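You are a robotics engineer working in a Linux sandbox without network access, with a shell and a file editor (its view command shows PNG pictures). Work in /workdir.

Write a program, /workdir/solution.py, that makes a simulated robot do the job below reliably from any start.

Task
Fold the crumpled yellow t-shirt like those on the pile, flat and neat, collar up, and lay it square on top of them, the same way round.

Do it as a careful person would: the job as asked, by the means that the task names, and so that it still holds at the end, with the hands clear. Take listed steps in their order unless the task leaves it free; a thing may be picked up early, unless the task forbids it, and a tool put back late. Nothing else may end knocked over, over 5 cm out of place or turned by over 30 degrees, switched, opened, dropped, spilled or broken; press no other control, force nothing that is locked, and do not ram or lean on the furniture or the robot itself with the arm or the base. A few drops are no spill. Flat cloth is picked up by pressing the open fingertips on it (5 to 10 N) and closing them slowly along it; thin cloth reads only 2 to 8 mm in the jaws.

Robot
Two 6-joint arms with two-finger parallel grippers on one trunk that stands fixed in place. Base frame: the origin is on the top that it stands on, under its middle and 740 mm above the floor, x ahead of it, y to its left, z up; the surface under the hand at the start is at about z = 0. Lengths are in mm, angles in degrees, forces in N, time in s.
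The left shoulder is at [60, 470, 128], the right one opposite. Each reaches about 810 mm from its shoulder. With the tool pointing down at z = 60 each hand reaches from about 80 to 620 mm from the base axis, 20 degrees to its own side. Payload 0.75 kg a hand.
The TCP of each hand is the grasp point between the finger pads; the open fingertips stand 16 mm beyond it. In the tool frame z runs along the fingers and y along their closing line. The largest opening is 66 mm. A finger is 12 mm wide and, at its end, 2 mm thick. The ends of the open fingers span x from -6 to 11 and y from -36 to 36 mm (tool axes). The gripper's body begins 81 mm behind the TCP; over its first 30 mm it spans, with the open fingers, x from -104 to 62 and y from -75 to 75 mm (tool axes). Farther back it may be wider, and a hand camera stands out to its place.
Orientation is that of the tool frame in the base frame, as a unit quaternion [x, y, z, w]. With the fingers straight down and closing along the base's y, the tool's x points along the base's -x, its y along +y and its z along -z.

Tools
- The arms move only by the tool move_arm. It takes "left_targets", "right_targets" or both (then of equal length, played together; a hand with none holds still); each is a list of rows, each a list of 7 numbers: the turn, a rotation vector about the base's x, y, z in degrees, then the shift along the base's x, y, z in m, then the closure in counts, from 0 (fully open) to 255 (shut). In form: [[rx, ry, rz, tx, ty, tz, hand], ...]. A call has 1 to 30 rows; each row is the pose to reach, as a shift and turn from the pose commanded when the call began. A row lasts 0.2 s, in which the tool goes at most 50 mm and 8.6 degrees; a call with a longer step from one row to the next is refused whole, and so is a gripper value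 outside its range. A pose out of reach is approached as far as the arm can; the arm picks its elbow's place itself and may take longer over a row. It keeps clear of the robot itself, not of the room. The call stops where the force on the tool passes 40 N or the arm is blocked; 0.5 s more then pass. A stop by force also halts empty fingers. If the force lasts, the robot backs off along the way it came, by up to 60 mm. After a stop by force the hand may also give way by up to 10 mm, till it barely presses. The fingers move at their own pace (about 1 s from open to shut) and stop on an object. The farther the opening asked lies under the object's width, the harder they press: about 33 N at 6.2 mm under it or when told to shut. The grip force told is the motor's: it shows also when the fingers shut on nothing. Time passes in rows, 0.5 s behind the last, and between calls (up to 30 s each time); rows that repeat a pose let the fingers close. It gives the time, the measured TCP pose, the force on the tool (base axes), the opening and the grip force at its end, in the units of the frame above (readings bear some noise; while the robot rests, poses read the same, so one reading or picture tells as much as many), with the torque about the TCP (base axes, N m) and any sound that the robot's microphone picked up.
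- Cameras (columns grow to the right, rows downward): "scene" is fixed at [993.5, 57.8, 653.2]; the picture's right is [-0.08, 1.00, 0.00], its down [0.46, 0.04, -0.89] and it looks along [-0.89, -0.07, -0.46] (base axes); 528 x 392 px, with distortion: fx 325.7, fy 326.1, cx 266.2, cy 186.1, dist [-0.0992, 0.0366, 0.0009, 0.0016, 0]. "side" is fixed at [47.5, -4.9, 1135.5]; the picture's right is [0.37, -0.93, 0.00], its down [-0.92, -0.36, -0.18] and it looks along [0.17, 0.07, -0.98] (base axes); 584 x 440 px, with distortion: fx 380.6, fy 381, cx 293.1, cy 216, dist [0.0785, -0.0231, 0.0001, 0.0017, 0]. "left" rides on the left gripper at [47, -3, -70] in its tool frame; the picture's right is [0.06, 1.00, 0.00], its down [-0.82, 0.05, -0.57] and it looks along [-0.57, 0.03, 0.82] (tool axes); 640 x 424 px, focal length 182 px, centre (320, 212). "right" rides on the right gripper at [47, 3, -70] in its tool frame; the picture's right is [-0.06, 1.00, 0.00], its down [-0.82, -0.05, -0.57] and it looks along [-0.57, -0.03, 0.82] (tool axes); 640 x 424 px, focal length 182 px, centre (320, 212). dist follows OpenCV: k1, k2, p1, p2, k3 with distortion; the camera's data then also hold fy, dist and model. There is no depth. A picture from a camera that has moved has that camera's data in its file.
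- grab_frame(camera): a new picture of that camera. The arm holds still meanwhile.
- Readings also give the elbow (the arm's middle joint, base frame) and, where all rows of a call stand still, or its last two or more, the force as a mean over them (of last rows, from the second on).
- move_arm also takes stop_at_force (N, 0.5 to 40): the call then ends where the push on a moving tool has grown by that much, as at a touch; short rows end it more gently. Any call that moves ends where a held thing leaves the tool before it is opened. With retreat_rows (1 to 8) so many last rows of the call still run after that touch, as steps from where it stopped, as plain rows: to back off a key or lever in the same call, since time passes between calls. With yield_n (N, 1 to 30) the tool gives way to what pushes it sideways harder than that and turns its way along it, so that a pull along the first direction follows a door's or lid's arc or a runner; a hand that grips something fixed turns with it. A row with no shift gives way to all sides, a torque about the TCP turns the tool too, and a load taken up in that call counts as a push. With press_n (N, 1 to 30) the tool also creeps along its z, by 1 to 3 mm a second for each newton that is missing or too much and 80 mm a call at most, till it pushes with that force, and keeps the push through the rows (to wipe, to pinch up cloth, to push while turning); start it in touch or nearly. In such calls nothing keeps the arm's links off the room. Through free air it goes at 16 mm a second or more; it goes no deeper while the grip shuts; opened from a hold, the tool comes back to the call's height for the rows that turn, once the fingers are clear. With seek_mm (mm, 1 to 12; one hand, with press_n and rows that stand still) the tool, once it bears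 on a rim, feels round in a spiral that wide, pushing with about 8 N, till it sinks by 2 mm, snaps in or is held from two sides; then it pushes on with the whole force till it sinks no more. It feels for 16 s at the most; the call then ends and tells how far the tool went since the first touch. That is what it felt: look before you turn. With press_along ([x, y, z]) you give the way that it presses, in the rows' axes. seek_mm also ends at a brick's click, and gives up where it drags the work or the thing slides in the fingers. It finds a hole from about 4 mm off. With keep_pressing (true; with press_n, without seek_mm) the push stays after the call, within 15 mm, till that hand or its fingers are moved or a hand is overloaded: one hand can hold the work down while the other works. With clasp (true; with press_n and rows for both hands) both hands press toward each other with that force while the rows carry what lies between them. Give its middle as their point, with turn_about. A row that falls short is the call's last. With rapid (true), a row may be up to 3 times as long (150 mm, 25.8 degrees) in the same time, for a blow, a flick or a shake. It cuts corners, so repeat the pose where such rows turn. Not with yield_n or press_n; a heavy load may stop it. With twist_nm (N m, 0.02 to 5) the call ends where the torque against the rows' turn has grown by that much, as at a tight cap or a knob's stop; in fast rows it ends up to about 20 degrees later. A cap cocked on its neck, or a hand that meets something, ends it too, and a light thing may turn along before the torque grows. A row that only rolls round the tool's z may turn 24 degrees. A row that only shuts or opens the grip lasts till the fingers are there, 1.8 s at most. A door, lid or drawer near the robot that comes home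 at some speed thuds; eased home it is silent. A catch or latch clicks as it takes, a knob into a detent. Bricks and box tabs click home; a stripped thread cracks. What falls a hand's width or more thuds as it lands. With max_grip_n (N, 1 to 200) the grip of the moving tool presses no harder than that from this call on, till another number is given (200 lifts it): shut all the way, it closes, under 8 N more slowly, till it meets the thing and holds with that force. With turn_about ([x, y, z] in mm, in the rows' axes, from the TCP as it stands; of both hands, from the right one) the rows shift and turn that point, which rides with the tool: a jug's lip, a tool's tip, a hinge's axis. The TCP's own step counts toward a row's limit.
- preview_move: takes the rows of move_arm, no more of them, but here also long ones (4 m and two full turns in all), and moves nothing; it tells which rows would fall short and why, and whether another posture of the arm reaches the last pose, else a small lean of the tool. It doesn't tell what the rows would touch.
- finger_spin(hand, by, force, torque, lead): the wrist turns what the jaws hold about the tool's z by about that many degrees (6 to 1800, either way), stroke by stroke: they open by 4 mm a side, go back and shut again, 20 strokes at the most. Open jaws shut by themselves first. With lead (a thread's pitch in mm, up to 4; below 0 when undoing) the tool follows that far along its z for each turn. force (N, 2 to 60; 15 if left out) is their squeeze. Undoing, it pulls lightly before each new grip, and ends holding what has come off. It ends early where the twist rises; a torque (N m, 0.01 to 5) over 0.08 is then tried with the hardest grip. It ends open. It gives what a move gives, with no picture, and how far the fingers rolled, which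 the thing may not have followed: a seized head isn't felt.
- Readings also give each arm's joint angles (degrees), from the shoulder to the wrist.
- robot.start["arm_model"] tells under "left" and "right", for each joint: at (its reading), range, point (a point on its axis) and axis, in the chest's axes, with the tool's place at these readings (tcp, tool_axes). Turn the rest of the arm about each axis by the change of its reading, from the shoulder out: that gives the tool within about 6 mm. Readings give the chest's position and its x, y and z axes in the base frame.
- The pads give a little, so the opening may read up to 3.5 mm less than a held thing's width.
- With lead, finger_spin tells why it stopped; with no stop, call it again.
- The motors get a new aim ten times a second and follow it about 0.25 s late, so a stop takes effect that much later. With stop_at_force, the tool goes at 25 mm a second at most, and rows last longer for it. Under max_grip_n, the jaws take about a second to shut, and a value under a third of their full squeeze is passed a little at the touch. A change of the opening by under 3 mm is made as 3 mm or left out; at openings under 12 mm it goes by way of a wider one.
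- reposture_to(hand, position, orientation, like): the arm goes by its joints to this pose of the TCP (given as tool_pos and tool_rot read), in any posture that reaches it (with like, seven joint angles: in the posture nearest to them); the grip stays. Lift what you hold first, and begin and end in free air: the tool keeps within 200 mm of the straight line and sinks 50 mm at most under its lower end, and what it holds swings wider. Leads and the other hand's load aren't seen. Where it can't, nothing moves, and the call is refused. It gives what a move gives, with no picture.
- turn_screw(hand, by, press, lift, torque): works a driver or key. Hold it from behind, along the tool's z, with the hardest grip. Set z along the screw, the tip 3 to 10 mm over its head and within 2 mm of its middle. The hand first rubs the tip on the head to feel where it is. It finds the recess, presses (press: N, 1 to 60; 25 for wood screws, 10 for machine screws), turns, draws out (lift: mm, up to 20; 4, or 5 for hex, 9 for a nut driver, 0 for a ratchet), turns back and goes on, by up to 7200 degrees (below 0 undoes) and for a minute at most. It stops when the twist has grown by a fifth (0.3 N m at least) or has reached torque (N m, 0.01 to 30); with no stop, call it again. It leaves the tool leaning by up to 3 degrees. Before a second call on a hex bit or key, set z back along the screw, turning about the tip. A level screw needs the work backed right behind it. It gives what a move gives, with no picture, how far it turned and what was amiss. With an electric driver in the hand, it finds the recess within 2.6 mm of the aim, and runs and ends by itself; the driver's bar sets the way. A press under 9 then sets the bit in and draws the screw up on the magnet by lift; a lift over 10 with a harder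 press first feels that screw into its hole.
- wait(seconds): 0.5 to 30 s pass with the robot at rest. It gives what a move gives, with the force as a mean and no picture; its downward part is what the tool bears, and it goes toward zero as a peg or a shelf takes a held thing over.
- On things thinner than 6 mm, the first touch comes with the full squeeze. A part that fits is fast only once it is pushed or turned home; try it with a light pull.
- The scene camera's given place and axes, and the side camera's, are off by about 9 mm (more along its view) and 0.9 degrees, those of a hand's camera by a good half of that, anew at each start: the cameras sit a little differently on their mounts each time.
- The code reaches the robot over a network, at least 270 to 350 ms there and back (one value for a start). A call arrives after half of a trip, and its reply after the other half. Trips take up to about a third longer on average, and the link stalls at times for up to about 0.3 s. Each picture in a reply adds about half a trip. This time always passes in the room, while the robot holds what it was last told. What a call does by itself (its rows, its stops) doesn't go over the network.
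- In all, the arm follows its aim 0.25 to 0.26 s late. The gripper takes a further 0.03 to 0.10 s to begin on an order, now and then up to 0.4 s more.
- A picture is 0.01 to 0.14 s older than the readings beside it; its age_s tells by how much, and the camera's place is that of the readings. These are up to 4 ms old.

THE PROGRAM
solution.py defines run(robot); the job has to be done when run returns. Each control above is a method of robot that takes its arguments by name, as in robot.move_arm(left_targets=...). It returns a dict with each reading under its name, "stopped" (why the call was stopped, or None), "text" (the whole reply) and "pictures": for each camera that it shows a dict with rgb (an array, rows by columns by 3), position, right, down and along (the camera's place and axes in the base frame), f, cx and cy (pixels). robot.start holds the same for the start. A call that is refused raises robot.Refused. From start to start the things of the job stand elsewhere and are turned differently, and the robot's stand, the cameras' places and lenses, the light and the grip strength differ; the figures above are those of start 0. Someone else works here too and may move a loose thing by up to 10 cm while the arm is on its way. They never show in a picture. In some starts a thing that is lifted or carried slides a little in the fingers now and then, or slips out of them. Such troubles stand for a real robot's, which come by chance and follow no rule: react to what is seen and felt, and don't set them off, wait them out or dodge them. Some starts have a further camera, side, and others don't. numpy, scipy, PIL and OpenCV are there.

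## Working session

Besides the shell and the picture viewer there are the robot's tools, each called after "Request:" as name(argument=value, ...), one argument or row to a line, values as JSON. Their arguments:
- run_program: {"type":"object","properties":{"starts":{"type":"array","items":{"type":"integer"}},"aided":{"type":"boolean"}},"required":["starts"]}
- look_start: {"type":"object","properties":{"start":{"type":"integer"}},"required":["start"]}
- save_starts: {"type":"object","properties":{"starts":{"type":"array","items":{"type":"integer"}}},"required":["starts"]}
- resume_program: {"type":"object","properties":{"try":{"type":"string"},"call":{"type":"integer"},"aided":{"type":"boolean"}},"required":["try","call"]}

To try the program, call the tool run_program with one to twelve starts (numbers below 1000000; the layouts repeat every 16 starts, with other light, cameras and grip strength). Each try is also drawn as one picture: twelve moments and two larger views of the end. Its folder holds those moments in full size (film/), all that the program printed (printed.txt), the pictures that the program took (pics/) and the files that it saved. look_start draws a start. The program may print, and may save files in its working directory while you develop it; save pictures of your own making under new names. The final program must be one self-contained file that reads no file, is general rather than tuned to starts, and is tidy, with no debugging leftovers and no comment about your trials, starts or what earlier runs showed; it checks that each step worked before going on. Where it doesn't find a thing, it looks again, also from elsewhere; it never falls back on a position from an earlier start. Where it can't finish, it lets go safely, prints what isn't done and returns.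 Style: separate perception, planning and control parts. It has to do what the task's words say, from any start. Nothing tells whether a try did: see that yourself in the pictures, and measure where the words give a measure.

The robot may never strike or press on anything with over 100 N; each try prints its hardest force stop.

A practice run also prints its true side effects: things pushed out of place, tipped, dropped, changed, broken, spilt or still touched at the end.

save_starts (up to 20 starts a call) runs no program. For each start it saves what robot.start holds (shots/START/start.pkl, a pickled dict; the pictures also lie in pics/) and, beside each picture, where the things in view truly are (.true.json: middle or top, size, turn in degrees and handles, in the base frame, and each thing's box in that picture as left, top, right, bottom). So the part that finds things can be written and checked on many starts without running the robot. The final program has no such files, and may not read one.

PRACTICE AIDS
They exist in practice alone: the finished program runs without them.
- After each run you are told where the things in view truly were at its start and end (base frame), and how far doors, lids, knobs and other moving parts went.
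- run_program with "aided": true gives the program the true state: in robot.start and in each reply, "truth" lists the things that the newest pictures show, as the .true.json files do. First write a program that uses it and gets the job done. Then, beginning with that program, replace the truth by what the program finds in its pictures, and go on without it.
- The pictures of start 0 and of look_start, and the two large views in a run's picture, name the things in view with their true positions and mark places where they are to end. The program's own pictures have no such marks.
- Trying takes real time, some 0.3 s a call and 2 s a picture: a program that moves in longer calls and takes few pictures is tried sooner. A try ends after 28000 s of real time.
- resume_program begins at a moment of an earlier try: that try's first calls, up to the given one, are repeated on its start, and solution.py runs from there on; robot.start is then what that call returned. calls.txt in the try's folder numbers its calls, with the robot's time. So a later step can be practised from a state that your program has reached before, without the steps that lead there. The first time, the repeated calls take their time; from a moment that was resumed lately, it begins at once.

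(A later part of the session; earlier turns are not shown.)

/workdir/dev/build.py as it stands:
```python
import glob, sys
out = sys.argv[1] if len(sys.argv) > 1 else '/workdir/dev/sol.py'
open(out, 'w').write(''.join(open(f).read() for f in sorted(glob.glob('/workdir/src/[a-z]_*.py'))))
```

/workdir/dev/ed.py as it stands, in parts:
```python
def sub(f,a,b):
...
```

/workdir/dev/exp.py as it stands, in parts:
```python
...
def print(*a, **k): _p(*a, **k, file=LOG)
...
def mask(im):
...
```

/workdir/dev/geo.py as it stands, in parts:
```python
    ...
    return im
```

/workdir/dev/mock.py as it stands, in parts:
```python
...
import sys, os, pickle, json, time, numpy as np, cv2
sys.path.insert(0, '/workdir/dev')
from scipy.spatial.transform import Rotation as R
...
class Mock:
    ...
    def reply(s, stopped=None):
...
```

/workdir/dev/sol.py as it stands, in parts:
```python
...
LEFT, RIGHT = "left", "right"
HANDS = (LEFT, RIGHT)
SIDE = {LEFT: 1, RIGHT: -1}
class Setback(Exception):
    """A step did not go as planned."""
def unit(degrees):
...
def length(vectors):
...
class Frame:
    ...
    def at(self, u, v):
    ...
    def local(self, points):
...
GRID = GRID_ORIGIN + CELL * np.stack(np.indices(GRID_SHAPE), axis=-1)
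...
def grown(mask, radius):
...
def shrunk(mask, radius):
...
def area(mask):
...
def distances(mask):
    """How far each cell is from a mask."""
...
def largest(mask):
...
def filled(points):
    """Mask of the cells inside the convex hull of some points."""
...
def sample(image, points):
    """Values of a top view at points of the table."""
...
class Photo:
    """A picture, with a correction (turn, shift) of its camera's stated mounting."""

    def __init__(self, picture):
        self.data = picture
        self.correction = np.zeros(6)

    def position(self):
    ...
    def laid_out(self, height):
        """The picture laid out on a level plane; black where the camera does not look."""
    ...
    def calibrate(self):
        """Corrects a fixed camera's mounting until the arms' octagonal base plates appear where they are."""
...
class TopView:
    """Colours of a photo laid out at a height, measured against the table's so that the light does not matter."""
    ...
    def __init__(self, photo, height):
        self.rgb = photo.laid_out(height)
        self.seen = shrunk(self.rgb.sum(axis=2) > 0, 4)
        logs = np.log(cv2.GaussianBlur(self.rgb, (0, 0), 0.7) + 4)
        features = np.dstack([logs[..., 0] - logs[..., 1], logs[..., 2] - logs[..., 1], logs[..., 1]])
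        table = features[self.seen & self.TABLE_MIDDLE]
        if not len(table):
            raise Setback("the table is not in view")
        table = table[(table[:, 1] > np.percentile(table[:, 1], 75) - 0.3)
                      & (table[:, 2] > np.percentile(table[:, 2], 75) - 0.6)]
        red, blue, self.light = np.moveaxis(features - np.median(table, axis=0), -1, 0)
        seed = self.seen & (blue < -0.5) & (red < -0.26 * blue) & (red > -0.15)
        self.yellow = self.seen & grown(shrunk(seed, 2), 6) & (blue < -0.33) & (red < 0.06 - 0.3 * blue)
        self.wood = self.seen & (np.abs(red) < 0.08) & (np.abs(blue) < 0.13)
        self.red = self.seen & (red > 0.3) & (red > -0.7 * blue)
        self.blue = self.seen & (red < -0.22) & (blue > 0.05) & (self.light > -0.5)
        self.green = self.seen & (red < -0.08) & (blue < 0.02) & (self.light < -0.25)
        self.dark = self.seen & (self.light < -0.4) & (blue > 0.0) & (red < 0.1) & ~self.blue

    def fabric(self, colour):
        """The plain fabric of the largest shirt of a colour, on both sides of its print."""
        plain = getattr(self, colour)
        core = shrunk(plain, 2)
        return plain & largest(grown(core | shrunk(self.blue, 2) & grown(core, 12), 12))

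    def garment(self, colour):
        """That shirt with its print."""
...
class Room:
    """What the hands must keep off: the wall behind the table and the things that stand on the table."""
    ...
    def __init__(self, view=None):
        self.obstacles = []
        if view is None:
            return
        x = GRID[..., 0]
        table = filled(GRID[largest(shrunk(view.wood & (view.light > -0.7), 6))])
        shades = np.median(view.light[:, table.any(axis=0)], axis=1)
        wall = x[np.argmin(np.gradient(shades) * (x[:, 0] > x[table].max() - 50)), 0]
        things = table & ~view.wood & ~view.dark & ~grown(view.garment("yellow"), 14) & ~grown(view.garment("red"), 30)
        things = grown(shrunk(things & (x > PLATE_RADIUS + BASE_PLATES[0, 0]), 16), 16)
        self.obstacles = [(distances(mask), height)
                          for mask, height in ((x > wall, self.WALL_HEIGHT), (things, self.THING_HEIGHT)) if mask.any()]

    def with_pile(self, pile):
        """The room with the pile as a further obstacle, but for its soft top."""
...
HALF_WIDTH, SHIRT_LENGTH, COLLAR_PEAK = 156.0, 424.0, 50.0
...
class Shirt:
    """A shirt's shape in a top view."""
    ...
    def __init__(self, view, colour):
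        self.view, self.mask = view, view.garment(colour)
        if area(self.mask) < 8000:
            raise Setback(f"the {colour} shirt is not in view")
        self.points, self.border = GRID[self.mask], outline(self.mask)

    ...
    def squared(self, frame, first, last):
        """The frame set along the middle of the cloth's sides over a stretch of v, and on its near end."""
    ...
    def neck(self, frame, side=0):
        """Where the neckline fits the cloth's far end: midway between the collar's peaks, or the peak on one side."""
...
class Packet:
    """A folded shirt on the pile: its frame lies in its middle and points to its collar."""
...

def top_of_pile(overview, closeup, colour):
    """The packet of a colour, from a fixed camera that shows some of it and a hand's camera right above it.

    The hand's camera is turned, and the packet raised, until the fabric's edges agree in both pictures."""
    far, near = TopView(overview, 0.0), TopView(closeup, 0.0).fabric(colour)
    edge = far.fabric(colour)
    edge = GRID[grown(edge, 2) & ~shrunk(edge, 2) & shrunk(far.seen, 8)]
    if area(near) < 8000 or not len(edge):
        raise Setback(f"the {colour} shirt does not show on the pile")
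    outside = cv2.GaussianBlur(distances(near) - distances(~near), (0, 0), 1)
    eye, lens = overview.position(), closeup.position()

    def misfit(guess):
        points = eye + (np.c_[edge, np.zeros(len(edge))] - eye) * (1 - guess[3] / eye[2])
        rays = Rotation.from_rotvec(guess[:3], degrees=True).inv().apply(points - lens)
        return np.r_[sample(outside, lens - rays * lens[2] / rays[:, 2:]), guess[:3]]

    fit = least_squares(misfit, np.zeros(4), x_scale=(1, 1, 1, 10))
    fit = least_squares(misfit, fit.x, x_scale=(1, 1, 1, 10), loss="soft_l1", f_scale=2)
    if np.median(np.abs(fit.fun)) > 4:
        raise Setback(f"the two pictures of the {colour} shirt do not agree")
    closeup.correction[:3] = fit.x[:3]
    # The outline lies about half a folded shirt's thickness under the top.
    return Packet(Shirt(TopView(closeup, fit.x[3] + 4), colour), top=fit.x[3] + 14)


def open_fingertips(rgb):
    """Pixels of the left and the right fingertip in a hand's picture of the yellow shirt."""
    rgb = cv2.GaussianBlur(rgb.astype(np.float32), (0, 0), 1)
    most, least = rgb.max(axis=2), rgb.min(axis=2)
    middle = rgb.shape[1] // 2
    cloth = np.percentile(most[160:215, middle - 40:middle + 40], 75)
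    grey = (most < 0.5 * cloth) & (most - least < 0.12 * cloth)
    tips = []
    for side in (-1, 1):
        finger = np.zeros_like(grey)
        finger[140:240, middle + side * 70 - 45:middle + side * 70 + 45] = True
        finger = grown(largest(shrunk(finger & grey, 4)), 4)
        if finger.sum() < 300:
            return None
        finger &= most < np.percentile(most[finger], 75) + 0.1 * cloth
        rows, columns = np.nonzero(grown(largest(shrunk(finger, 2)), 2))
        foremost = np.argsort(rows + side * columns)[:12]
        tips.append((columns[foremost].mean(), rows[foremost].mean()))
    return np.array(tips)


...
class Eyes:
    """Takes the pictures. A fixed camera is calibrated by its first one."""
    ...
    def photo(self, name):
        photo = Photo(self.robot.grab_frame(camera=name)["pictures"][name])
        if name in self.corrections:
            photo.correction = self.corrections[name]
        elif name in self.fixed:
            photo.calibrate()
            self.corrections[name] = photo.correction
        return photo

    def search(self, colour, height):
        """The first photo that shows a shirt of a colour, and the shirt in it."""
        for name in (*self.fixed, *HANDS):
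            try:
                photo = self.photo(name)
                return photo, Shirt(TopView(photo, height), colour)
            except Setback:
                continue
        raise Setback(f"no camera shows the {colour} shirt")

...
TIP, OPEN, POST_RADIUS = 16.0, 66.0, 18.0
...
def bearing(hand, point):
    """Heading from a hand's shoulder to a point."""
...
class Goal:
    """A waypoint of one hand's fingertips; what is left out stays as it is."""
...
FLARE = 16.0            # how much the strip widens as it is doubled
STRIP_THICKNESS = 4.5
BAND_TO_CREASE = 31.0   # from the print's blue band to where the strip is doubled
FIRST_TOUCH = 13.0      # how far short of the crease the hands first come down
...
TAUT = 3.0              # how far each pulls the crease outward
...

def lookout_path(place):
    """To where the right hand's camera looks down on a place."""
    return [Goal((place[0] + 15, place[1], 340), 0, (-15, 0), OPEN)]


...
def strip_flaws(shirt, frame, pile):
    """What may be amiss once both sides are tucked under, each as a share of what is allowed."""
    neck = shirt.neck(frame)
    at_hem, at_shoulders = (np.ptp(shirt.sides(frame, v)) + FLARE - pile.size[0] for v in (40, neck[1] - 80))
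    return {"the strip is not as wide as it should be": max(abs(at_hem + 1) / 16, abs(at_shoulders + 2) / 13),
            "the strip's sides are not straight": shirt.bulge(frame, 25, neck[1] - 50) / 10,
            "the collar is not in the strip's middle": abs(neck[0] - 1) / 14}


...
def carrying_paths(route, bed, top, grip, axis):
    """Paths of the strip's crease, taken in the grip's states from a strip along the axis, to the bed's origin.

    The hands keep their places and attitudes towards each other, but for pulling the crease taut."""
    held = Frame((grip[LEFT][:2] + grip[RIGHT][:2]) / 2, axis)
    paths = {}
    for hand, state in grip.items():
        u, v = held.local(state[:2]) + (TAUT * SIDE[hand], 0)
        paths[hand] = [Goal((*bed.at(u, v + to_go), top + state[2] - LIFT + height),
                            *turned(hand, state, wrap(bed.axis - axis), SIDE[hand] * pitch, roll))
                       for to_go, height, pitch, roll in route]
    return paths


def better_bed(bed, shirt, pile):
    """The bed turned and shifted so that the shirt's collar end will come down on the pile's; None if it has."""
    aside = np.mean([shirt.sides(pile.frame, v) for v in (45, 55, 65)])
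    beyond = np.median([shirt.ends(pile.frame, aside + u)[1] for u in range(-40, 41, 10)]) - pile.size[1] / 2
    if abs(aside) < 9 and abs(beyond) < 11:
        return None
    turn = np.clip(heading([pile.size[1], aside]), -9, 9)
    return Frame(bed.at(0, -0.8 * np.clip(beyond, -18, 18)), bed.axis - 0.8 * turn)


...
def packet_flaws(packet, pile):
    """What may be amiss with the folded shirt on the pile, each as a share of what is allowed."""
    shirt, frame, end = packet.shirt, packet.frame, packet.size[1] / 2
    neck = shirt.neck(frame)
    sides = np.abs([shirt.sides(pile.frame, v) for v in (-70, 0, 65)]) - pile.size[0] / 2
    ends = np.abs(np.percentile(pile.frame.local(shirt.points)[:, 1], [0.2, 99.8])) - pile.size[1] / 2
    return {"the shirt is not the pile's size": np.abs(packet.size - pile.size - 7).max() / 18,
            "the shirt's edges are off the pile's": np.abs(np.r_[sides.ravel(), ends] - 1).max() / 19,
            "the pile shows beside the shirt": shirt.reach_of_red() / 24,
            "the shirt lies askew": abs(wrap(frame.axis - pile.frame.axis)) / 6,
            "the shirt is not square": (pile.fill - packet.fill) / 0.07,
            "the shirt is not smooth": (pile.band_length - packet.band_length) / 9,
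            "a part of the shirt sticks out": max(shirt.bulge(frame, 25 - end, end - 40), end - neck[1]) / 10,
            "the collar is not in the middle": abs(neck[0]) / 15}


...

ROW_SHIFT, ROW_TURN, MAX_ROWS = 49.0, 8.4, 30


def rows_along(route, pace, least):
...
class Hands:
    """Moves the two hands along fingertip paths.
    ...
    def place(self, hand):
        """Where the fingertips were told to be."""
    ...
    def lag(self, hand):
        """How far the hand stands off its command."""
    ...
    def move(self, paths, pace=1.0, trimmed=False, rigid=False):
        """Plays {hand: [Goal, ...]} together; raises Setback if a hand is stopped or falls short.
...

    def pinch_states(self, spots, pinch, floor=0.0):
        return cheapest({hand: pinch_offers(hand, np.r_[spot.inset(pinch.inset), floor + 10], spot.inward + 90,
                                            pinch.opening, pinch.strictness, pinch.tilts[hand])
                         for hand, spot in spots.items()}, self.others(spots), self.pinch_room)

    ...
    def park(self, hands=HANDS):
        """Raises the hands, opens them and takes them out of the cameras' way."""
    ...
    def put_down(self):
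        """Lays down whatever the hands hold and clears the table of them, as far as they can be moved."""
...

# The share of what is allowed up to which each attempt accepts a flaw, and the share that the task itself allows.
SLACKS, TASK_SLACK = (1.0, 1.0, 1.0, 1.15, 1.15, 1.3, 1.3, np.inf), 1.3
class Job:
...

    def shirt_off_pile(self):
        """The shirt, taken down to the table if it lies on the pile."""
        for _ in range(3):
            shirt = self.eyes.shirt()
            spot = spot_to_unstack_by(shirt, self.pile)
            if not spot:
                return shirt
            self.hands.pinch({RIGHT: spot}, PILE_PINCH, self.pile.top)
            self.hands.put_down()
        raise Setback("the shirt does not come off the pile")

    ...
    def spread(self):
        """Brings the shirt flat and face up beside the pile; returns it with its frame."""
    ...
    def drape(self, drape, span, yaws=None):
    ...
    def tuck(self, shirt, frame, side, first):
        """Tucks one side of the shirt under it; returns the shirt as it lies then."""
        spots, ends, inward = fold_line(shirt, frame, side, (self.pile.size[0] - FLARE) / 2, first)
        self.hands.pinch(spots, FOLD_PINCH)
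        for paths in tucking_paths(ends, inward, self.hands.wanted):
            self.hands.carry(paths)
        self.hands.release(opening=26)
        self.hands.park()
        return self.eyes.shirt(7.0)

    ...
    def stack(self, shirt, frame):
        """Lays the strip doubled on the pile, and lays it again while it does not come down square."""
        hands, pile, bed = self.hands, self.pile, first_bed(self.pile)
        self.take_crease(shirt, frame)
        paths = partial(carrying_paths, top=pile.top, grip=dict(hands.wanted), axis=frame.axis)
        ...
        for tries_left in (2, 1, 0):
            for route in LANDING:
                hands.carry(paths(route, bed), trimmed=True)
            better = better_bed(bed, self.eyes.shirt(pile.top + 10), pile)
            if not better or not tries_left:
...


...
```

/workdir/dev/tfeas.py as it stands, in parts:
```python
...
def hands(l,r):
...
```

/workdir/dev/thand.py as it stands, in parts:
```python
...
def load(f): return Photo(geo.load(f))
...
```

View /workdir/view/a.png

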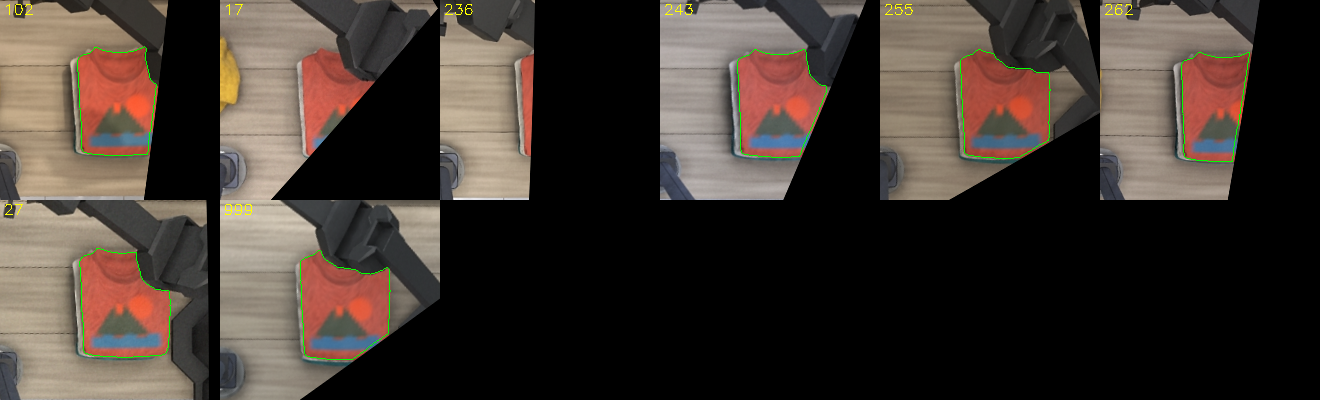

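```bash
cd /workdir; cat dev/ed.py; cat > /tmp/e1.py <<'E'
import sys; sys.path.insert(0,'/workdir/dev')
from ed import sub
B,C,E,F,G=['/workdir/src/'+n+'.py' for n in ('b_see','c_shape','e_plan','f_ctl','g_job')]
sub(B,'''    def __init__(self, picture):
        self.data = picture
''','''    def __init__(self, picture, camera="side"):
        self.data, self.camera = picture, camera
''')
sub(B,'''        self.rgb = photo.laid_out(height)
''','''        self.camera, self.height, self.rgb = photo.camera, height, photo.laid_out(height)
''')
sub(B,'''    def fabric(self, colour):
''','''    def shows(self, mask):
        """Whether the side camera, which looks from overhead, has all of a mask in view."""
        return self.camera == "side" and self.seen[mask].all()

    def fill_in(self, other):
        """Takes from another view what this one does not show."""
        unseen = ~self.seen
        for layer in ("seen", "light", "yellow", "wood", "red", "blue", "green", "dark"):
            getattr(self, layer)[unseen] = getattr(other, layer)[unseen]

    def fabric(self, colour):
''')
sub(B,'''        things = table & ~view.wood''','''        if not view.seen[table.any(axis=0) & (x == wall + 10)].any():
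            wall = np.inf
        things = table & ~view.wood''')
sub(C,'''        self.view, self.mask = view, view.garment(colour)
''','''        self.view, self.colour, self.mask = view, colour, view.garment(colour)
''')
s=open(C).read(); a=s.index('def top_of_pile'); b=s.index('def open_fingertips')
s=s[:a]+'''def fitted_view(closeup, shirt):
    """The top view of a hand's camera, which is turned and raised until the shirt's edges lie where they were seen."""
    far, near = shirt.view, TopView(closeup, shirt.view.height)
    edge, fabric = far.fabric(shirt.colour), near.fabric(shirt.colour)
    edge = GRID[grown(edge, 2) & ~shrunk(edge, 2) & shrunk(far.seen, 8) & shrunk(near.seen & ~near.dark, 20)]
    if area(fabric) < 8000 or len(edge) < 100:
        raise Setback(f"the hand's camera does not show the {shirt.colour} shirt")
    outside = cv2.GaussianBlur(distances(fabric) - distances(~fabric), (0, 0), 1)
    points, lens = np.c_[edge, np.zeros(len(edge))], closeup.position() - (0, 0, far.height)

    def misfit(guess):
        rays = Rotation.from_rotvec(guess[:3], degrees=True).inv().apply(points - lens - (0, 0, guess[3]))
        return np.r_[sample(outside, lens - rays * lens[2] / rays[:, 2:]), guess]

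    fit = least_squares(misfit, np.zeros(4), x_scale=(1, 1, 1, 10))
    fit = least_squares(misfit, fit.x, x_scale=(1, 1, 1, 10), loss="soft_l1", f_scale=2)
    if np.median(np.abs(fit.fun)) > 4:
        raise Setback(f"the two pictures of the {shirt.colour} shirt do not agree")
    closeup.correction[[0, 1, 2, 5]] = fit.x
    return TopView(closeup, far.height)


'''+s[b:]
a=s.index('    def search(self, colour')
s=s[:a]+'''    def shirt(self, colour="yellow", height=4.0):
        """A shirt that lies at a height, from the first camera that shows it."""
        for name in (*self.fixed, *HANDS):
            with suppress(Setback):
                return Shirt(TopView(self.photo(name), height), colour)
        raise Setback(f"no camera shows the {colour} shirt")
'''
s=s.replace('["pictures"][name])','["pictures"][name], name)')
open(C,'w').write(s)
sub(E,'''def lookout_path(place):
    """To where the right hand's camera looks down on a place."""
    return [Goal((place[0] + 15, place[1], 340), 0, (-15, 0), OPEN)]
''','''def lookout_path(hand, place):
    """To where a hand's camera looks past its fingers at a place: the right from above it, the left from afar."""
    yaw, lean, back = (0, -15, -15) if hand == RIGHT else (bearing(hand, place), 20, 220)
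    return [Goal((*place - back * unit(yaw), 340), yaw, lean * unit(yaw), OPEN)]
''')
sub(E,'''STRIP_THICKNESS = 4.5
''','''STRIP_THICKNESS, PACKET_THICKNESS = 4.5, 20.0
''')
sub(E,'''abs(at_shoulders + 2) / 13''','''abs(at_shoulders) / 15''')
sub(E,'''    The hands keep their places and attitudes towards each other, but for pulling the crease taut."""''',
'''    The hands keep their attitudes towards each other, pull the crease taut and come more nearly abreast."""''')
sub(E,'''held.local(state[:2]) + (TAUT * SIDE[hand], 0)''','''held.local(state[:2]) * (1, 0.4) + (TAUT * SIDE[hand], 0)''')
sub(E,'''will come down on the pile's; None if it has."""
''','''will come down on the pile's.

    None if it has, or if that end of the pile is out of view."""
    if not shirt.view.shows(grown(pile.shirt.mask, 12) & (pile.frame.local(GRID)[..., 1] > 40)):
        return None
''')
sub(E,'pile.size - 7).max() / 18','pile.size - 9).max() / 18')
sub(E,'pile.frame.axis)) / 6,','pile.frame.axis)) / 7.5,')
sub(E,'packet.fill) / 0.07,','packet.fill) / 0.08,')
sub(E,'abs(neck[0]) / 15}','abs(neck[0]) / 17}')
sub(F,'''    def pinch_states(self''','''    def feel_height(self, hand, place):
        """The height of what lies at a place: a hand is lowered in short steps until that bears it."""
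        self.move({hand: [Goal((*place, 200), bearing(hand, place), (0, 0), 20), Goal((*place, 140))]}, pace=1.5)
        pushes = []
        for height in range(134, 0, -6):
            self.move({hand: [Goal((*place, height))]}, rigid=True)
            pushes.append(self.reply[f"{hand}_wrist_force"][2])
            if pushes[-1] > np.median(pushes) + 6:
                break
        height += self.lag(hand)[2] + DENT
        self.move({hand: [Goal((*place, 150))]}, pace=1.5)
        self.park([hand])
        return height

    def pinch_states(self''')
sub(F,'''ROW_SHIFT, ROW_TURN, MAX_ROWS = 49.0, 8.4, 30
''','''ROW_SHIFT, ROW_TURN, MAX_ROWS = 49.0, 8.4, 30
DENT = 8.0              # how far under the top of folded cloth a fingertip that rests on it is read
''')
s=open(G).read(); a=s.index('# The share of what'); b=s.index('    def shirt_off_pile')
s=s[:a]+'''# Up to which share of what is allowed a flaw is accepted as the seconds pass, and which share the task itself allows.
SLACK_TIMES, SLACKS, TASK_SLACK = (550, 900, 1000), (1.0, 1.25, 5.0), 1.3
TIME_LIMIT, MOST_ATTEMPTS = 1300, 24


class Job:
    def __init__(self, robot):
        self.eyes, self.hands = Eyes(robot), Hands(robot)
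        self.pile, self.face_down = None, False

    def carry_out(self):
        """Folds and stacks the shirt, anew if it comes out badly; returns what is amiss in the end."""
        self.hands.park()
        self.hands.room = Room(self.eyes.shirt().view)
        for _ in range(MOST_ATTEMPTS):
            try:
                return [flaw for flaw, share in self.fold_and_stack().items() if share > TASK_SLACK]
            except Setback as setback:
                trouble = str(setback)
                print(f"Setback: {trouble}")
                self.hands.put_down()
            if self.hands.reply["t"] > TIME_LIMIT:
                break
        return ["the shirt is not folded and stacked", trouble]

    def check(self, flaws):
        worst = max(flaws, key=flaws.get)
        if flaws[worst] > np.interp(self.hands.reply["t"], SLACK_TIMES, SLACKS):
            raise Setback(worst)
        return flaws

    def fold_and_stack(self):
        if not self.pile:
            self.find_pile(self.hands.feel_height(RIGHT, self.eyes.shirt("red", 50.0).points.mean(axis=0)))
        shirt, frame = self.spread()
        for side in (-1, 1):
            shirt = self.tuck(shirt, frame, side, first=side < 0)
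        frame = shirt.squared(frame, 40, 370)
        self.check(strip_flaws(shirt, frame, self.pile))
        self.find_pile(self.pile.top)
        self.stack(shirt, frame)
        return self.check(packet_flaws(self.packet("yellow", self.pile.top + PACKET_THICKNESS), self.pile))

    def close_look(self, hand, place, shirt):
        """The top view that a hand's camera gives of a place on a shirt."""
        self.hands.move({hand: lookout_path(hand, place)}, pace=1.5)
        closeup = self.eyes.photo(hand)
        self.hands.park([hand])
        return fitted_view(closeup, shirt)

    def find_pile(self, top):
        self.pile = self.packet("red", top)
        self.hands.pinch_room = self.hands.room.with_pile(self.pile)

    def packet(self, colour, top):
        """The folded shirt on top of the pile; the right hand looks at it if it is not all in view."""
        shirt = self.eyes.shirt(colour, top - PACKET_THICKNESS / 2)
        if not shirt.view.shows(grown(shirt.mask, 4)):
            shirt = Shirt(self.close_look(RIGHT, shirt.points.mean(axis=0), shirt), colour)
        return Packet(shirt, top)

    def laid_shirt(self, frame, height):
        """The shirt that lies along a frame; the left hand looks at its collar's end if that is out of view."""
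        shirt, collar = self.eyes.shirt(height=height), frame.at(0, SHIRT_LENGTH - 20)
        if not shirt.view.seen[shirt.mask[..., None].any(axis=2) | True].all():
            pass
        return shirt

'''+s[b:]
s=s.replace('''        if not shirt.view.seen[shirt.mask[..., None].any(axis=2) | True].all():
            pass
        return shirt
''','''        if shirt.view.shows(grown(shirt.mask, 4) & (length(GRID - collar) < 110)):
            return shirt
        shirt.view.fill_in(self.close_look(LEFT, collar, shirt))
        return Shirt(shirt.view, shirt.colour)
''')
open(G,'w').write(s)
sub(G,'''            shirt = self.eyes.shirt()
            self.face_down''','''            shirt = self.laid_shirt(drape.frame, 4.0)
            self.face_down''')
sub(G,'return self.eyes.shirt(7.0)','return self.laid_shirt(frame, 7.0)')
sub(G,'self.eyes.shirt(pile.top + 10)','self.eyes.shirt(height=pile.top + PACKET_THICKNESS / 2)')
E
python3 /tmp/e1.py; python3 dev/build.py; cat dev/mock.py | head -120
```

```text
def sub(f,a,b):
    f='/workdir/'+f; s=open(f).read(); assert s.count(a)==1,(f,a,s.count(a)); open(f,'w').write(s.replace(a,b))
"""Mock robot on the local cloth model."""
import sys, os, pickle, json, time, numpy as np, cv2
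sys.path.insert(0, '/workdir/dev')
from scipy.spatial.transform import Rotation as R
import cloth, geo, ctl
H = ('left', 'right')
def box(c, M, half):
    s = np.array([[i, j, k] for i in (-1, 1) for j in (-1, 1) for k in (-1, 1)])*half
    v = c + s@M.T
    return v[[[0,1,3],[0,3,2],[4,5,7],[4,7,6],[0,1,5],[0,5,4],[2,3,7],[2,7,6],[0,2,6],[0,6,4],[1,3,7],[1,7,5]]]
def link(a, b, w):
    z = (b-a)/np.linalg.norm(b-a); x = np.cross(z, [0.01, 0.02, 1]); x /= np.linalg.norm(x)
    return box((a+b)/2, np.c_[x, np.cross(z, x), z], [w, w, np.linalg.norm(b-a)/2])
class Mock:
    class Refused(Exception): pass
    def __init__(s, start, seed=0, flat=None, slip=0, true_camera=None, **kw):
        s.rng = np.random.default_rng(seed); s.c = cloth.Cloth(**kw); s.t = 0; s.slip = slip; s.calls = 0
        st = pickle.load(open(f'/workdir/shots/{start}/start.pkl', 'rb')); s.cams = st['pictures']; s.bg = {}; s.true = {}
        y = [t for t in json.load(open(f'/workdir/shots/{start}/pics/000_side.true.json'))['things'] if 'yellow' in t['name']][0]
        for k in ('side', 'scene'):
            c = s.cams[k]; m = np.zeros(c['rgb'].shape[:2], np.uint8); a = np.linspace(0, 6.28, 30)
            hsv = cv2.cvtColor(c['rgb'], cv2.COLOR_RGB2HSV_FULL)
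            cv2.fillConvexPoly(m, cv2.convexHull(np.vstack([geo.project(c, np.c_[y['centre'][0]+145*np.cos(a), y['centre'][1]+145*np.sin(a), 0*a+z]) for z in (0, 60)]).astype(np.int32)), 1)
            q = ((hsv[..., 1] > 100) & (hsv[..., 0] > 22) & (hsv[..., 0] < 45) & (m > 0)).astype(np.uint8); m[:] = 0
            if q.any(): cv2.fillConvexPoly(m, cv2.convexHull(cv2.findNonZero(q)), 1)
            s.bg[k] = cv2.inpaint(c['rgb'], cv2.dilate(m, np.ones((9, 9))), 5, cv2.INPAINT_TELEA)
            s.true[k] = true_camera(c) if true_camera else c
        s.cp = {h: np.array(st[h+'_tool_pos']) for h in H}; s.cr = {h: R.from_quat(st[h+'_tool_rot']) for h in H}
        s.p = dict(s.cp); s.r = dict(s.cr); s.cw = {h: 66. for h in H}; s.w = dict(s.cw); s.hold = {h: None for h in H}; s.F = {h: 0 for h in H}
        s.err = {h: np.r_[s.rng.normal(0, 2.5, 2), 0] for h in H}; s.tex = cloth.texture(); s.quiet = 0; s.frames = []
        c = s.c; a = s.rng.uniform(0, 360)
        if flat is not None:
            x, yy, a, up = flat; uv = (c.uv-(0, 200))*(1 if up else -1, 1)
            c.X[:] = R.from_euler('z', a-90, degrees=True).apply(np.c_[uv, 0*uv[:, 0]+1.5])+(x, yy, 0)
        else:
            c.X[:] = R.from_euler('z', a, degrees=True).apply(np.c_[(c.uv-(0, 200))*(s.rng.choice([-1, 1]), 1), 0*c.uv[:, 0]+1.5])+(330, 150, 0)
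            k = [s.rng.integers(len(c.X))]; p = c.X[k].copy(); top = np.array([[330, 150, 480]]); c.P[5] = 6
            for i in range(90): c.step(k, p+(top-p)*min(1, i/60))
            for i in range(70): c.step(k, top-[20*np.sin(i/6), 20*np.cos(i/9)-20, 400*i/70])
            for i in range(40): c.step()
            c.P[5] = 3; c.X[:, :2] += np.array(y['centre'][:2])+(40, 0)-c.X[:, :2].mean(0); c.V[:] = 0
        s.start = {**st, **s.reply(), 'pictures': {k: s.picture(k) for k in ('side', 'scene')}}
    def truth(s):
        k = s.c.X[s.c.keys].round().tolist()
        return [dict(name='yellow t-shirt', own_corners=k[:4], neck=k[4], lies_open=0, top_z=round(s.c.X[:, 2].max()))]
    def reply(s, stopped=None):
        d = dict(stopped=stopped, text='', t=round(s.t, 1), pictures={}, truth=s.truth())
        for h in H:
            d.update({h+'_tool_pos': s.p[h].round(1).tolist(), h+'_tool_rot': s.r[h].as_quat().tolist(), h+'_wrist_force': [0, 0, round(s.F[h], 1)], h+'_gripper_width': round(s.w[h], 1), h+'_finger_force': 25*(s.cw[h] < 1)})
        return d
    def support(s, p):
        P = s.c.P; return P[14] if P[10] < p[0] < P[11] and P[12] < p[1] < P[13] else 0
    def tick(s):
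        s.t += 0.02; idx = []; tg = []; X = s.c.X; near = False; lost = None
        for h in H:
            s.p[h] = s.p[h]+(s.cp[h]-s.p[h])*0.13; s.r[h] = R.from_rotvec((s.cr[h]*s.r[h].inv()).as_rotvec()*0.13)*s.r[h]
            M = s.r[h].as_matrix(); tip = s.p[h]+16*M[:, 2]; low = tip[2]+min(11*M[2, 0], -6*M[2, 0])-abs(M[2, 1])*s.w[h]/2; fl = s.support(tip)
            loc = (X-s.p[h]-s.err[h])@M; G = s.hold[h]
            under = (np.hypot(*(X[:, :2]-tip[:2]).T) < 14) & (X[:, 2] < fl+30)
            fl += 0 if G or s.cw[h] < 1 else min(under.sum(), 6)*1.
            s.F[h] = max(0, fl-(s.cp[h][2]-s.p[h][2]+low))*2 if low < fl+0.5 else 0
            if low < fl: s.p[h] = s.p[h]+(0, 0, fl-low)
            w0 = s.w[h]; s.w[h] += np.clip(s.cw[h]-w0, -1.4, 1.4)
            if G is None and s.cw[h] < w0-0.5 and w0 > 15 and low < fl+4:
                k = np.nonzero((abs(loc[:, 0]-2.5) < 13) & (abs(loc[:, 1]) < w0/2+4) & (loc[:, 2] > -25))[0]
                if len(k) and w0 > 15: G = s.hold[h] = dict(k=k, loc=loc[k], w0=w0, wmin=min(2+len(k)*0.5, 12), share=1.)
            if G and s.cw[h] > G['w0']*G['share']+4 and s.w[h] > G['wmin']+5: G = s.hold[h] = None
            if G and s.slip and s.w[h] < G['wmin']+1 and low > 80 and s.rng.random() < s.slip*0.02: G = s.hold[h] = None; lost = h
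            if G:
                s.w[h] = max(s.w[h], G['wmin']); f = G['share'] = min(G['share'], s.w[h]/G['w0']); q = G['loc'].copy(); g = np.sqrt(1-f*f)
                up = np.maximum(G['w0']/2-abs(q[:, 1]), 0); lay = 16-q[:, 2]
                q[:, 1] = q[:, 1]*f+np.sign(q[:, 1])*g*(1+0.5*(lay-lay.min())); q[:, 2] -= up*g*0.9
                idx += list(G['k']); tg += list(s.p[h]+s.err[h]+q@M.T)
        if idx or s.quiet < 25:
            s.c.step(np.array(idx, int), np.array(tg)); s.quiet = 0 if idx else s.quiet+1 if np.percentile(abs(s.c.V), 97)/s.c.P[0] < 12 else 0
            if s.quiet == 25: s.c.V[:] = 0
        return lost
    def run_for(s, T):
        for _ in range(round(T/0.02)): s.tick()
    def move_arm(s, left_targets=None, right_targets=None, rapid=False, **kw):
        s.calls += 1; rows = {h: np.array(v, float) for h, v in zip(H, (left_targets, right_targets)) if v is not None}; k = 3 if rapid else 1
        assert len({len(v) for v in rows.values()}) == 1 and all(1 <= len(v) <= 30 for v in rows.values())
        P = {}; Q = {}; W = {}
        for h, v in rows.items():
            P[h] = np.vstack([s.cp[h], s.cp[h]+1000*v[:, 3:6]]); Q[h] = [s.cr[h]]+[R.from_rotvec(a, degrees=True)*s.cr[h] for a in v[:, :3]]; W[h] = 66*(1-v[:, 6]/255)
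            assert np.linalg.norm(np.diff(P[h], axis=0), axis=1).max() <= 50*k and 0 <= v[:, 6].min() and v[:, 6].max() <= 255
            assert max(np.degrees((a*b.inv()).magnitude()) for a, b in zip(Q[h], Q[h][1:])) <= 8.6*k
            for p, q in zip(P[h][1:], Q[h][1:]):
                d, j = ctl.ik(h, p, q)
                if d > 596 or j[1] > 69 or abs(j[4]) > 124 or abs(j[3]) > 110 or abs(j[5]) > 172: print('MOCK reach', h, p, d, j)
        s.run_for(0.16); stopped = None
        for i in range(len(next(iter(rows.values())))):
            for f in np.arange(1, 11)/10:
                for h in rows:
                    s.cp[h] = P[h][i]*(1-f)+P[h][i+1]*f; s.cr[h] = R.from_rotvec((Q[h][i+1]*Q[h][i].inv()).as_rotvec()*f)*Q[h][i]; s.cw[h] = W[h][i]
                lost = s.tick()
                if lost: stopped = f'stopped in row {i} ({lost} hand): the held thing left the tool; the commanded pose is now the measured one'
            if all(np.allclose(P[h][i], P[h][i+1]) for h in rows):
                for _ in range(50):
                    if all(abs(s.w[h]-s.cw[h]) < 1 or (s.hold[h] and s.w[h] <= s.hold[h]['wmin']) for h in rows): break
                    s.tick()
            if s.hold['left'] and s.hold['right']:
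                a, b = s.hold['left']['k'], s.hold['right']['k']
                ex = (np.linalg.norm(s.c.X[a][:, None]-s.c.X[b], axis=2)-np.linalg.norm(s.c.uv[a][:, None]-s.c.uv[b], axis=2)).max()
                if ex > 18: print('MOCK overstretch', round(ex))
            if stopped: break
        s.run_for(0.5)
        if stopped: s.cp = dict(s.p); s.cr = dict(s.r)
        r = s.reply(stopped); s.run_for(0.18); s.frames.append(s.film()); return r
    def wait(s, seconds): s.run_for(seconds); return s.reply()
    def scene_tris(s):
        out = []
        for h in H:
            M = s.r[h].as_matrix(); p = s.p[h]+s.err[h]; w = p-200*M[:, 2]; d, j = ctl.ik(h, s.p[h], s.r[h])
            out += [box(p+M@[2, y*(s.w[h]/2+4), -32], M, [7, 4, 48]) for y in (-1, 1)]+[box(p+M@[0, 0, -97], M, [25, 70, 16]), box(p+M@[-70, 0, -95], M, [25, 22, 16]), link(p-110*M[:, 2], w, 28)]
            if j is not None:
                a, b = np.radians([j[0], j[1]+11.3]); e = ctl.SH[h]+306*np.array([np.sin(b)*np.cos(a), np.sin(b)*np.sin(a), np.cos(b)]); out += [link(e, w, 26), link(ctl.SH[h], e, 20)]
        return np.vstack(out)
    def render(s, c, bg):
        X, T = s.c.X, s.c.T; tri = np.vstack([X[T], s.scene_tris()]); hh, ww = bg.shape[:2]Traceback (most recent call last):
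  File "/tmp/e1.py", line 4, in <module>
    sub(B,'''    def __init__(self, picture):
    ~~~^^^^^^^^^^^^^^^^^^^^^^^^^^^^^^^^^^^^^^
            self.data = picture
            ^^^^^^^^^^^^^^^^^^^
    ''','''    def __init__(self, picture, camera="side"):
    ^^^^^^^^^^^^^^^^^^^^^^^^^^^^^^^^^^^^^^^^^^^^^^^^^^^^^^
            self.data, self.camera = picture, camera
            ^^^^^^^^^^^^^^^^^^^^^^^^^^^^^^^^^^^^^^^^
    ''')
    ^^^^
  File "/workdir/dev/ed.py", line 2, in sub
    f='/workdir/'+f; s=open(f).read(); assert s.count(a)==1,(f,a,s.count(a)); open(f,'w').write(s.replace(a,b))
                       ~~~~^^^
FileNotFoundError: [Errno 2] No such file or directory: '/workdir//workdir/src/b_see.py'
```

```bash
cd /workdir; sed -i "s#sys.path.insert(0,'/workdir/dev')#sys.path.insert(0,'/workdir/dev')#; s#\['/workdir/src/'#['src/'#" /tmp/e1.py; python3 /tmp/e1.py && python3 dev/build.py; cat > dev/twall.py <<'E'
import sys, pickle; sys.path.insert(0,'/workdir/dev')
from looks import *
from multiprocessing import Pool
def one(d):
    n=int(d.split('/')[-1]); P=pickle.load(open(d+'/start.pkl','rb'))['pictures']
    p=Photo(P['side']); p.calibrate(); view=TopView(p,4.); x=GRID[...,0]
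    table = filled(GRID[largest(shrunk(view.wood & (view.light > -0.7), 6))])
    shades = np.median(view.light[:, table.any(axis=0)], axis=1)
    old = x[np.argmin(np.gradient(shades) * (x[:, 0] > x[table].max() - 50)), 0]
    drops = -(np.gradient(view.light, axis=0) * shrunk(view.seen, 4))[:, table.any(axis=0)].mean(axis=1) * (x[:, 0] > x[table].max() - 50)
    return n,old,x[np.argmax(drops),0],round(drops.max(),3),x[table].max()
R=Pool(2).map(one,sorted(glob.glob('/workdir/shots/*')))
R=np.array(R); np.set_printoptions(precision=3,suppress=True); print(np.percentile(R[:,1:],[0,5,50,95,100],axis=0)); print(R[np.argsort(R[:,3])[:10]]); print(R[abs(R[:,2]-636)>9])
E
python3 dev/twall.py
```

```text
[[500.    472.      0.031 506.   ]
 [630.    630.      0.065 624.   ]
 [632.    632.      0.127 630.   ]
 [634.    634.      0.18  658.   ]
 [646.    638.      0.213 658.   ]]
[[  262.      506.      478.        0.031   526.   ]
 [  102.      500.      472.        0.05    506.   ]
 [  229.      634.      636.        0.059   630.   ]
 [  233.      634.      634.        0.059   630.   ]
 [   23.      634.      634.        0.061   658.   ]
 [80007.      632.      632.        0.063   626.   ]
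 [  239.      634.      632.        0.065   630.   ]
 [    1.      634.      632.        0.065   658.   ]
 [60005.      632.      632.        0.065   626.   ]
 [  259.      632.      632.        0.066   658.   ]]
[[102.    500.    472.      0.05  506.   ]
 [243.    634.    626.      0.073 620.   ]
 [262.    506.    478.      0.031 526.   ]]
```

```bash
cd /workdir; sed -n 120,200p dev/mock.py; cat dev/v22.py
```

```text
        X, T = s.c.X, s.c.T; tri = np.vstack([X[T], s.scene_tris()]); hh, ww = bg.shape[:2]
        G = cloth.raster(np.concatenate([geo.project(c, tri)*2+0.5, ((tri-c['position'])@c['along'])[..., None]], -1), 2*ww, 2*hh)
        im = cv2.resize(bg, (2*ww, 2*hh)); k = G[..., 1].round().astype(int); im[k >= len(T)] = (52, 52, 54); m = (k >= 0) & (k < len(T))
        k = k[m]; b = np.c_[1-G[m][:, 2]-G[m][:, 3], G[m][:, 2:]]; uv = np.einsum('ij,ijk->ik', b, s.c.uv[T[k]])
        n = np.cross(X[T[:, 1]]-X[T[:, 0]], X[T[:, 2]]-X[T[:, 0]]); vn = 0*X
        for i in range(3): np.add.at(vn, T[:, i], n)
        vn /= np.linalg.norm(vn, axis=1)[:, None]; front = (n*(c['position']-X[T[:, 0]])).sum(1)[k] > 0
        N = np.einsum('ij,ijk->ik', b, vn[T[k]]); u, v = (uv[:, 0]+260).astype(int), uv[:, 1].astype(int).clip(0)
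        col = np.where(front[:, None], s.tex[0][v, u], s.tex[1][v, u])*(0.55+0.45*abs(N[:, 2:]))
        z = np.zeros(m.shape, np.float32); z[m] = np.einsum('ij,ij->i', b, X[T[k], 2]); ao = 1-np.clip((cv2.GaussianBlur(z, (0, 0), 5)-z)*0.06, 0, 0.4)
        im[m] = col; im = cv2.resize((im*ao[..., None]).astype(np.float32), (ww, hh), interpolation=cv2.INTER_AREA)
        return np.clip(cv2.GaussianBlur(im, (0, 0), 0.6)+s.rng.normal(0, 2, im.shape), 0, 255).astype(np.uint8)
    def film(s):
        c = dict(position=np.array([900., 40, 1000]), right=np.array([0, 1., 0]), down=np.array([0.83, 0, -0.558]), along=np.array([-0.558, 0, -0.83]), f=270, cx=160, cy=125)
        bg = np.full((220, 320, 3), 170, np.uint8); P = s.c.P
        cv2.fillPoly(bg, [geo.project(c, [[P[10], P[12], P[14]], [P[11], P[12], P[14]], [P[11], P[13], P[14]], [P[10], P[13], P[14]]]).astype(np.int32)], (190, 80, 70))
        im = s.render(c, bg); cv2.putText(im, '%d %.0fs x%d' % (s.calls, s.t, s.c.N[6]), (42, 34), 0, .45, (0, 0, 0)); return im
    def picture(s, k):
        if k in s.bg: return {**s.cams[k], 'rgb': s.render(s.true[k], s.bg[k])}
        M = s.r[k].as_matrix(); y = 1 if k == 'left' else -1; c = dict(position=s.p[k]+M@[47, -3*y, -70], right=M@[0, 1., 0], down=M@[-.821, 0, -.571], along=M@[-.571, 0, .821], f=182, cx=320, cy=212)
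        u, v = np.meshgrid(np.arange(640.), np.arange(424.)); d = ((u-320)/182)[..., None]*c['right']+((v-212)/182)[..., None]*c['down']+c['along']
        P = c['position']+d*((52-c['position'][2])/np.minimum(d[..., 2:], -0.05)); q = geo.project(s.true['side'], P).astype(np.float32)
        tris, s.scene_tris = s.scene_tris, lambda: np.zeros((0, 3, 3)); im = s.render(c, cv2.remap(s.bg['side'], q[..., 0], q[..., 1], cv2.INTER_LINEAR)); s.scene_tris = tris
        return {**c, 'rgb': im}
    def grab_frame(s, camera): s.calls += 1; s.run_for(0.4); return dict(pictures={camera: s.picture(camera)}, truth=s.truth(), stopped=None, text='')
    def save_film(s, path, cols=6):
        f = [cv2.resize(a[20:200, 40:280], (200, 150), interpolation=cv2.INTER_AREA) for a in s.frames]; cols = 8; f += [0*f[0]]*(-len(f) % cols)
        cv2.imwrite(path, np.vstack([np.hstack(f[i:i+cols]) for i in range(0, len(f), cols)])[..., ::-1])
if __name__ == '__main__':
    import runpy, traceback
    start = int(sys.argv[1]); kw = eval('dict(%s)' % (sys.argv[3] if len(sys.argv) > 3 else '')); d = f'/workdir/mock/m_start{start}'
    os.system(f'rm -rf {d}; mkdir -p {d}'); src = os.path.abspath(sys.argv[2]); os.chdir(d); t = time.time()
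    m = Mock(start, **{'seed': start, **kw})
    try: runpy.run_path(src)['run'](m)
    except Exception: traceback.print_exc()
    m.save_film('film.png'); np.save('X.npy', m.c.X); print('mock', start, 'sim', round(m.t), 'real', round(time.time()-t))
import sys; sys.path.insert(0, '/workdir/dev')
from spy import *
sol.SLACKS = (1e9,)
after(sol.Job, 'stack', lambda *a: log('STACKED'))
```

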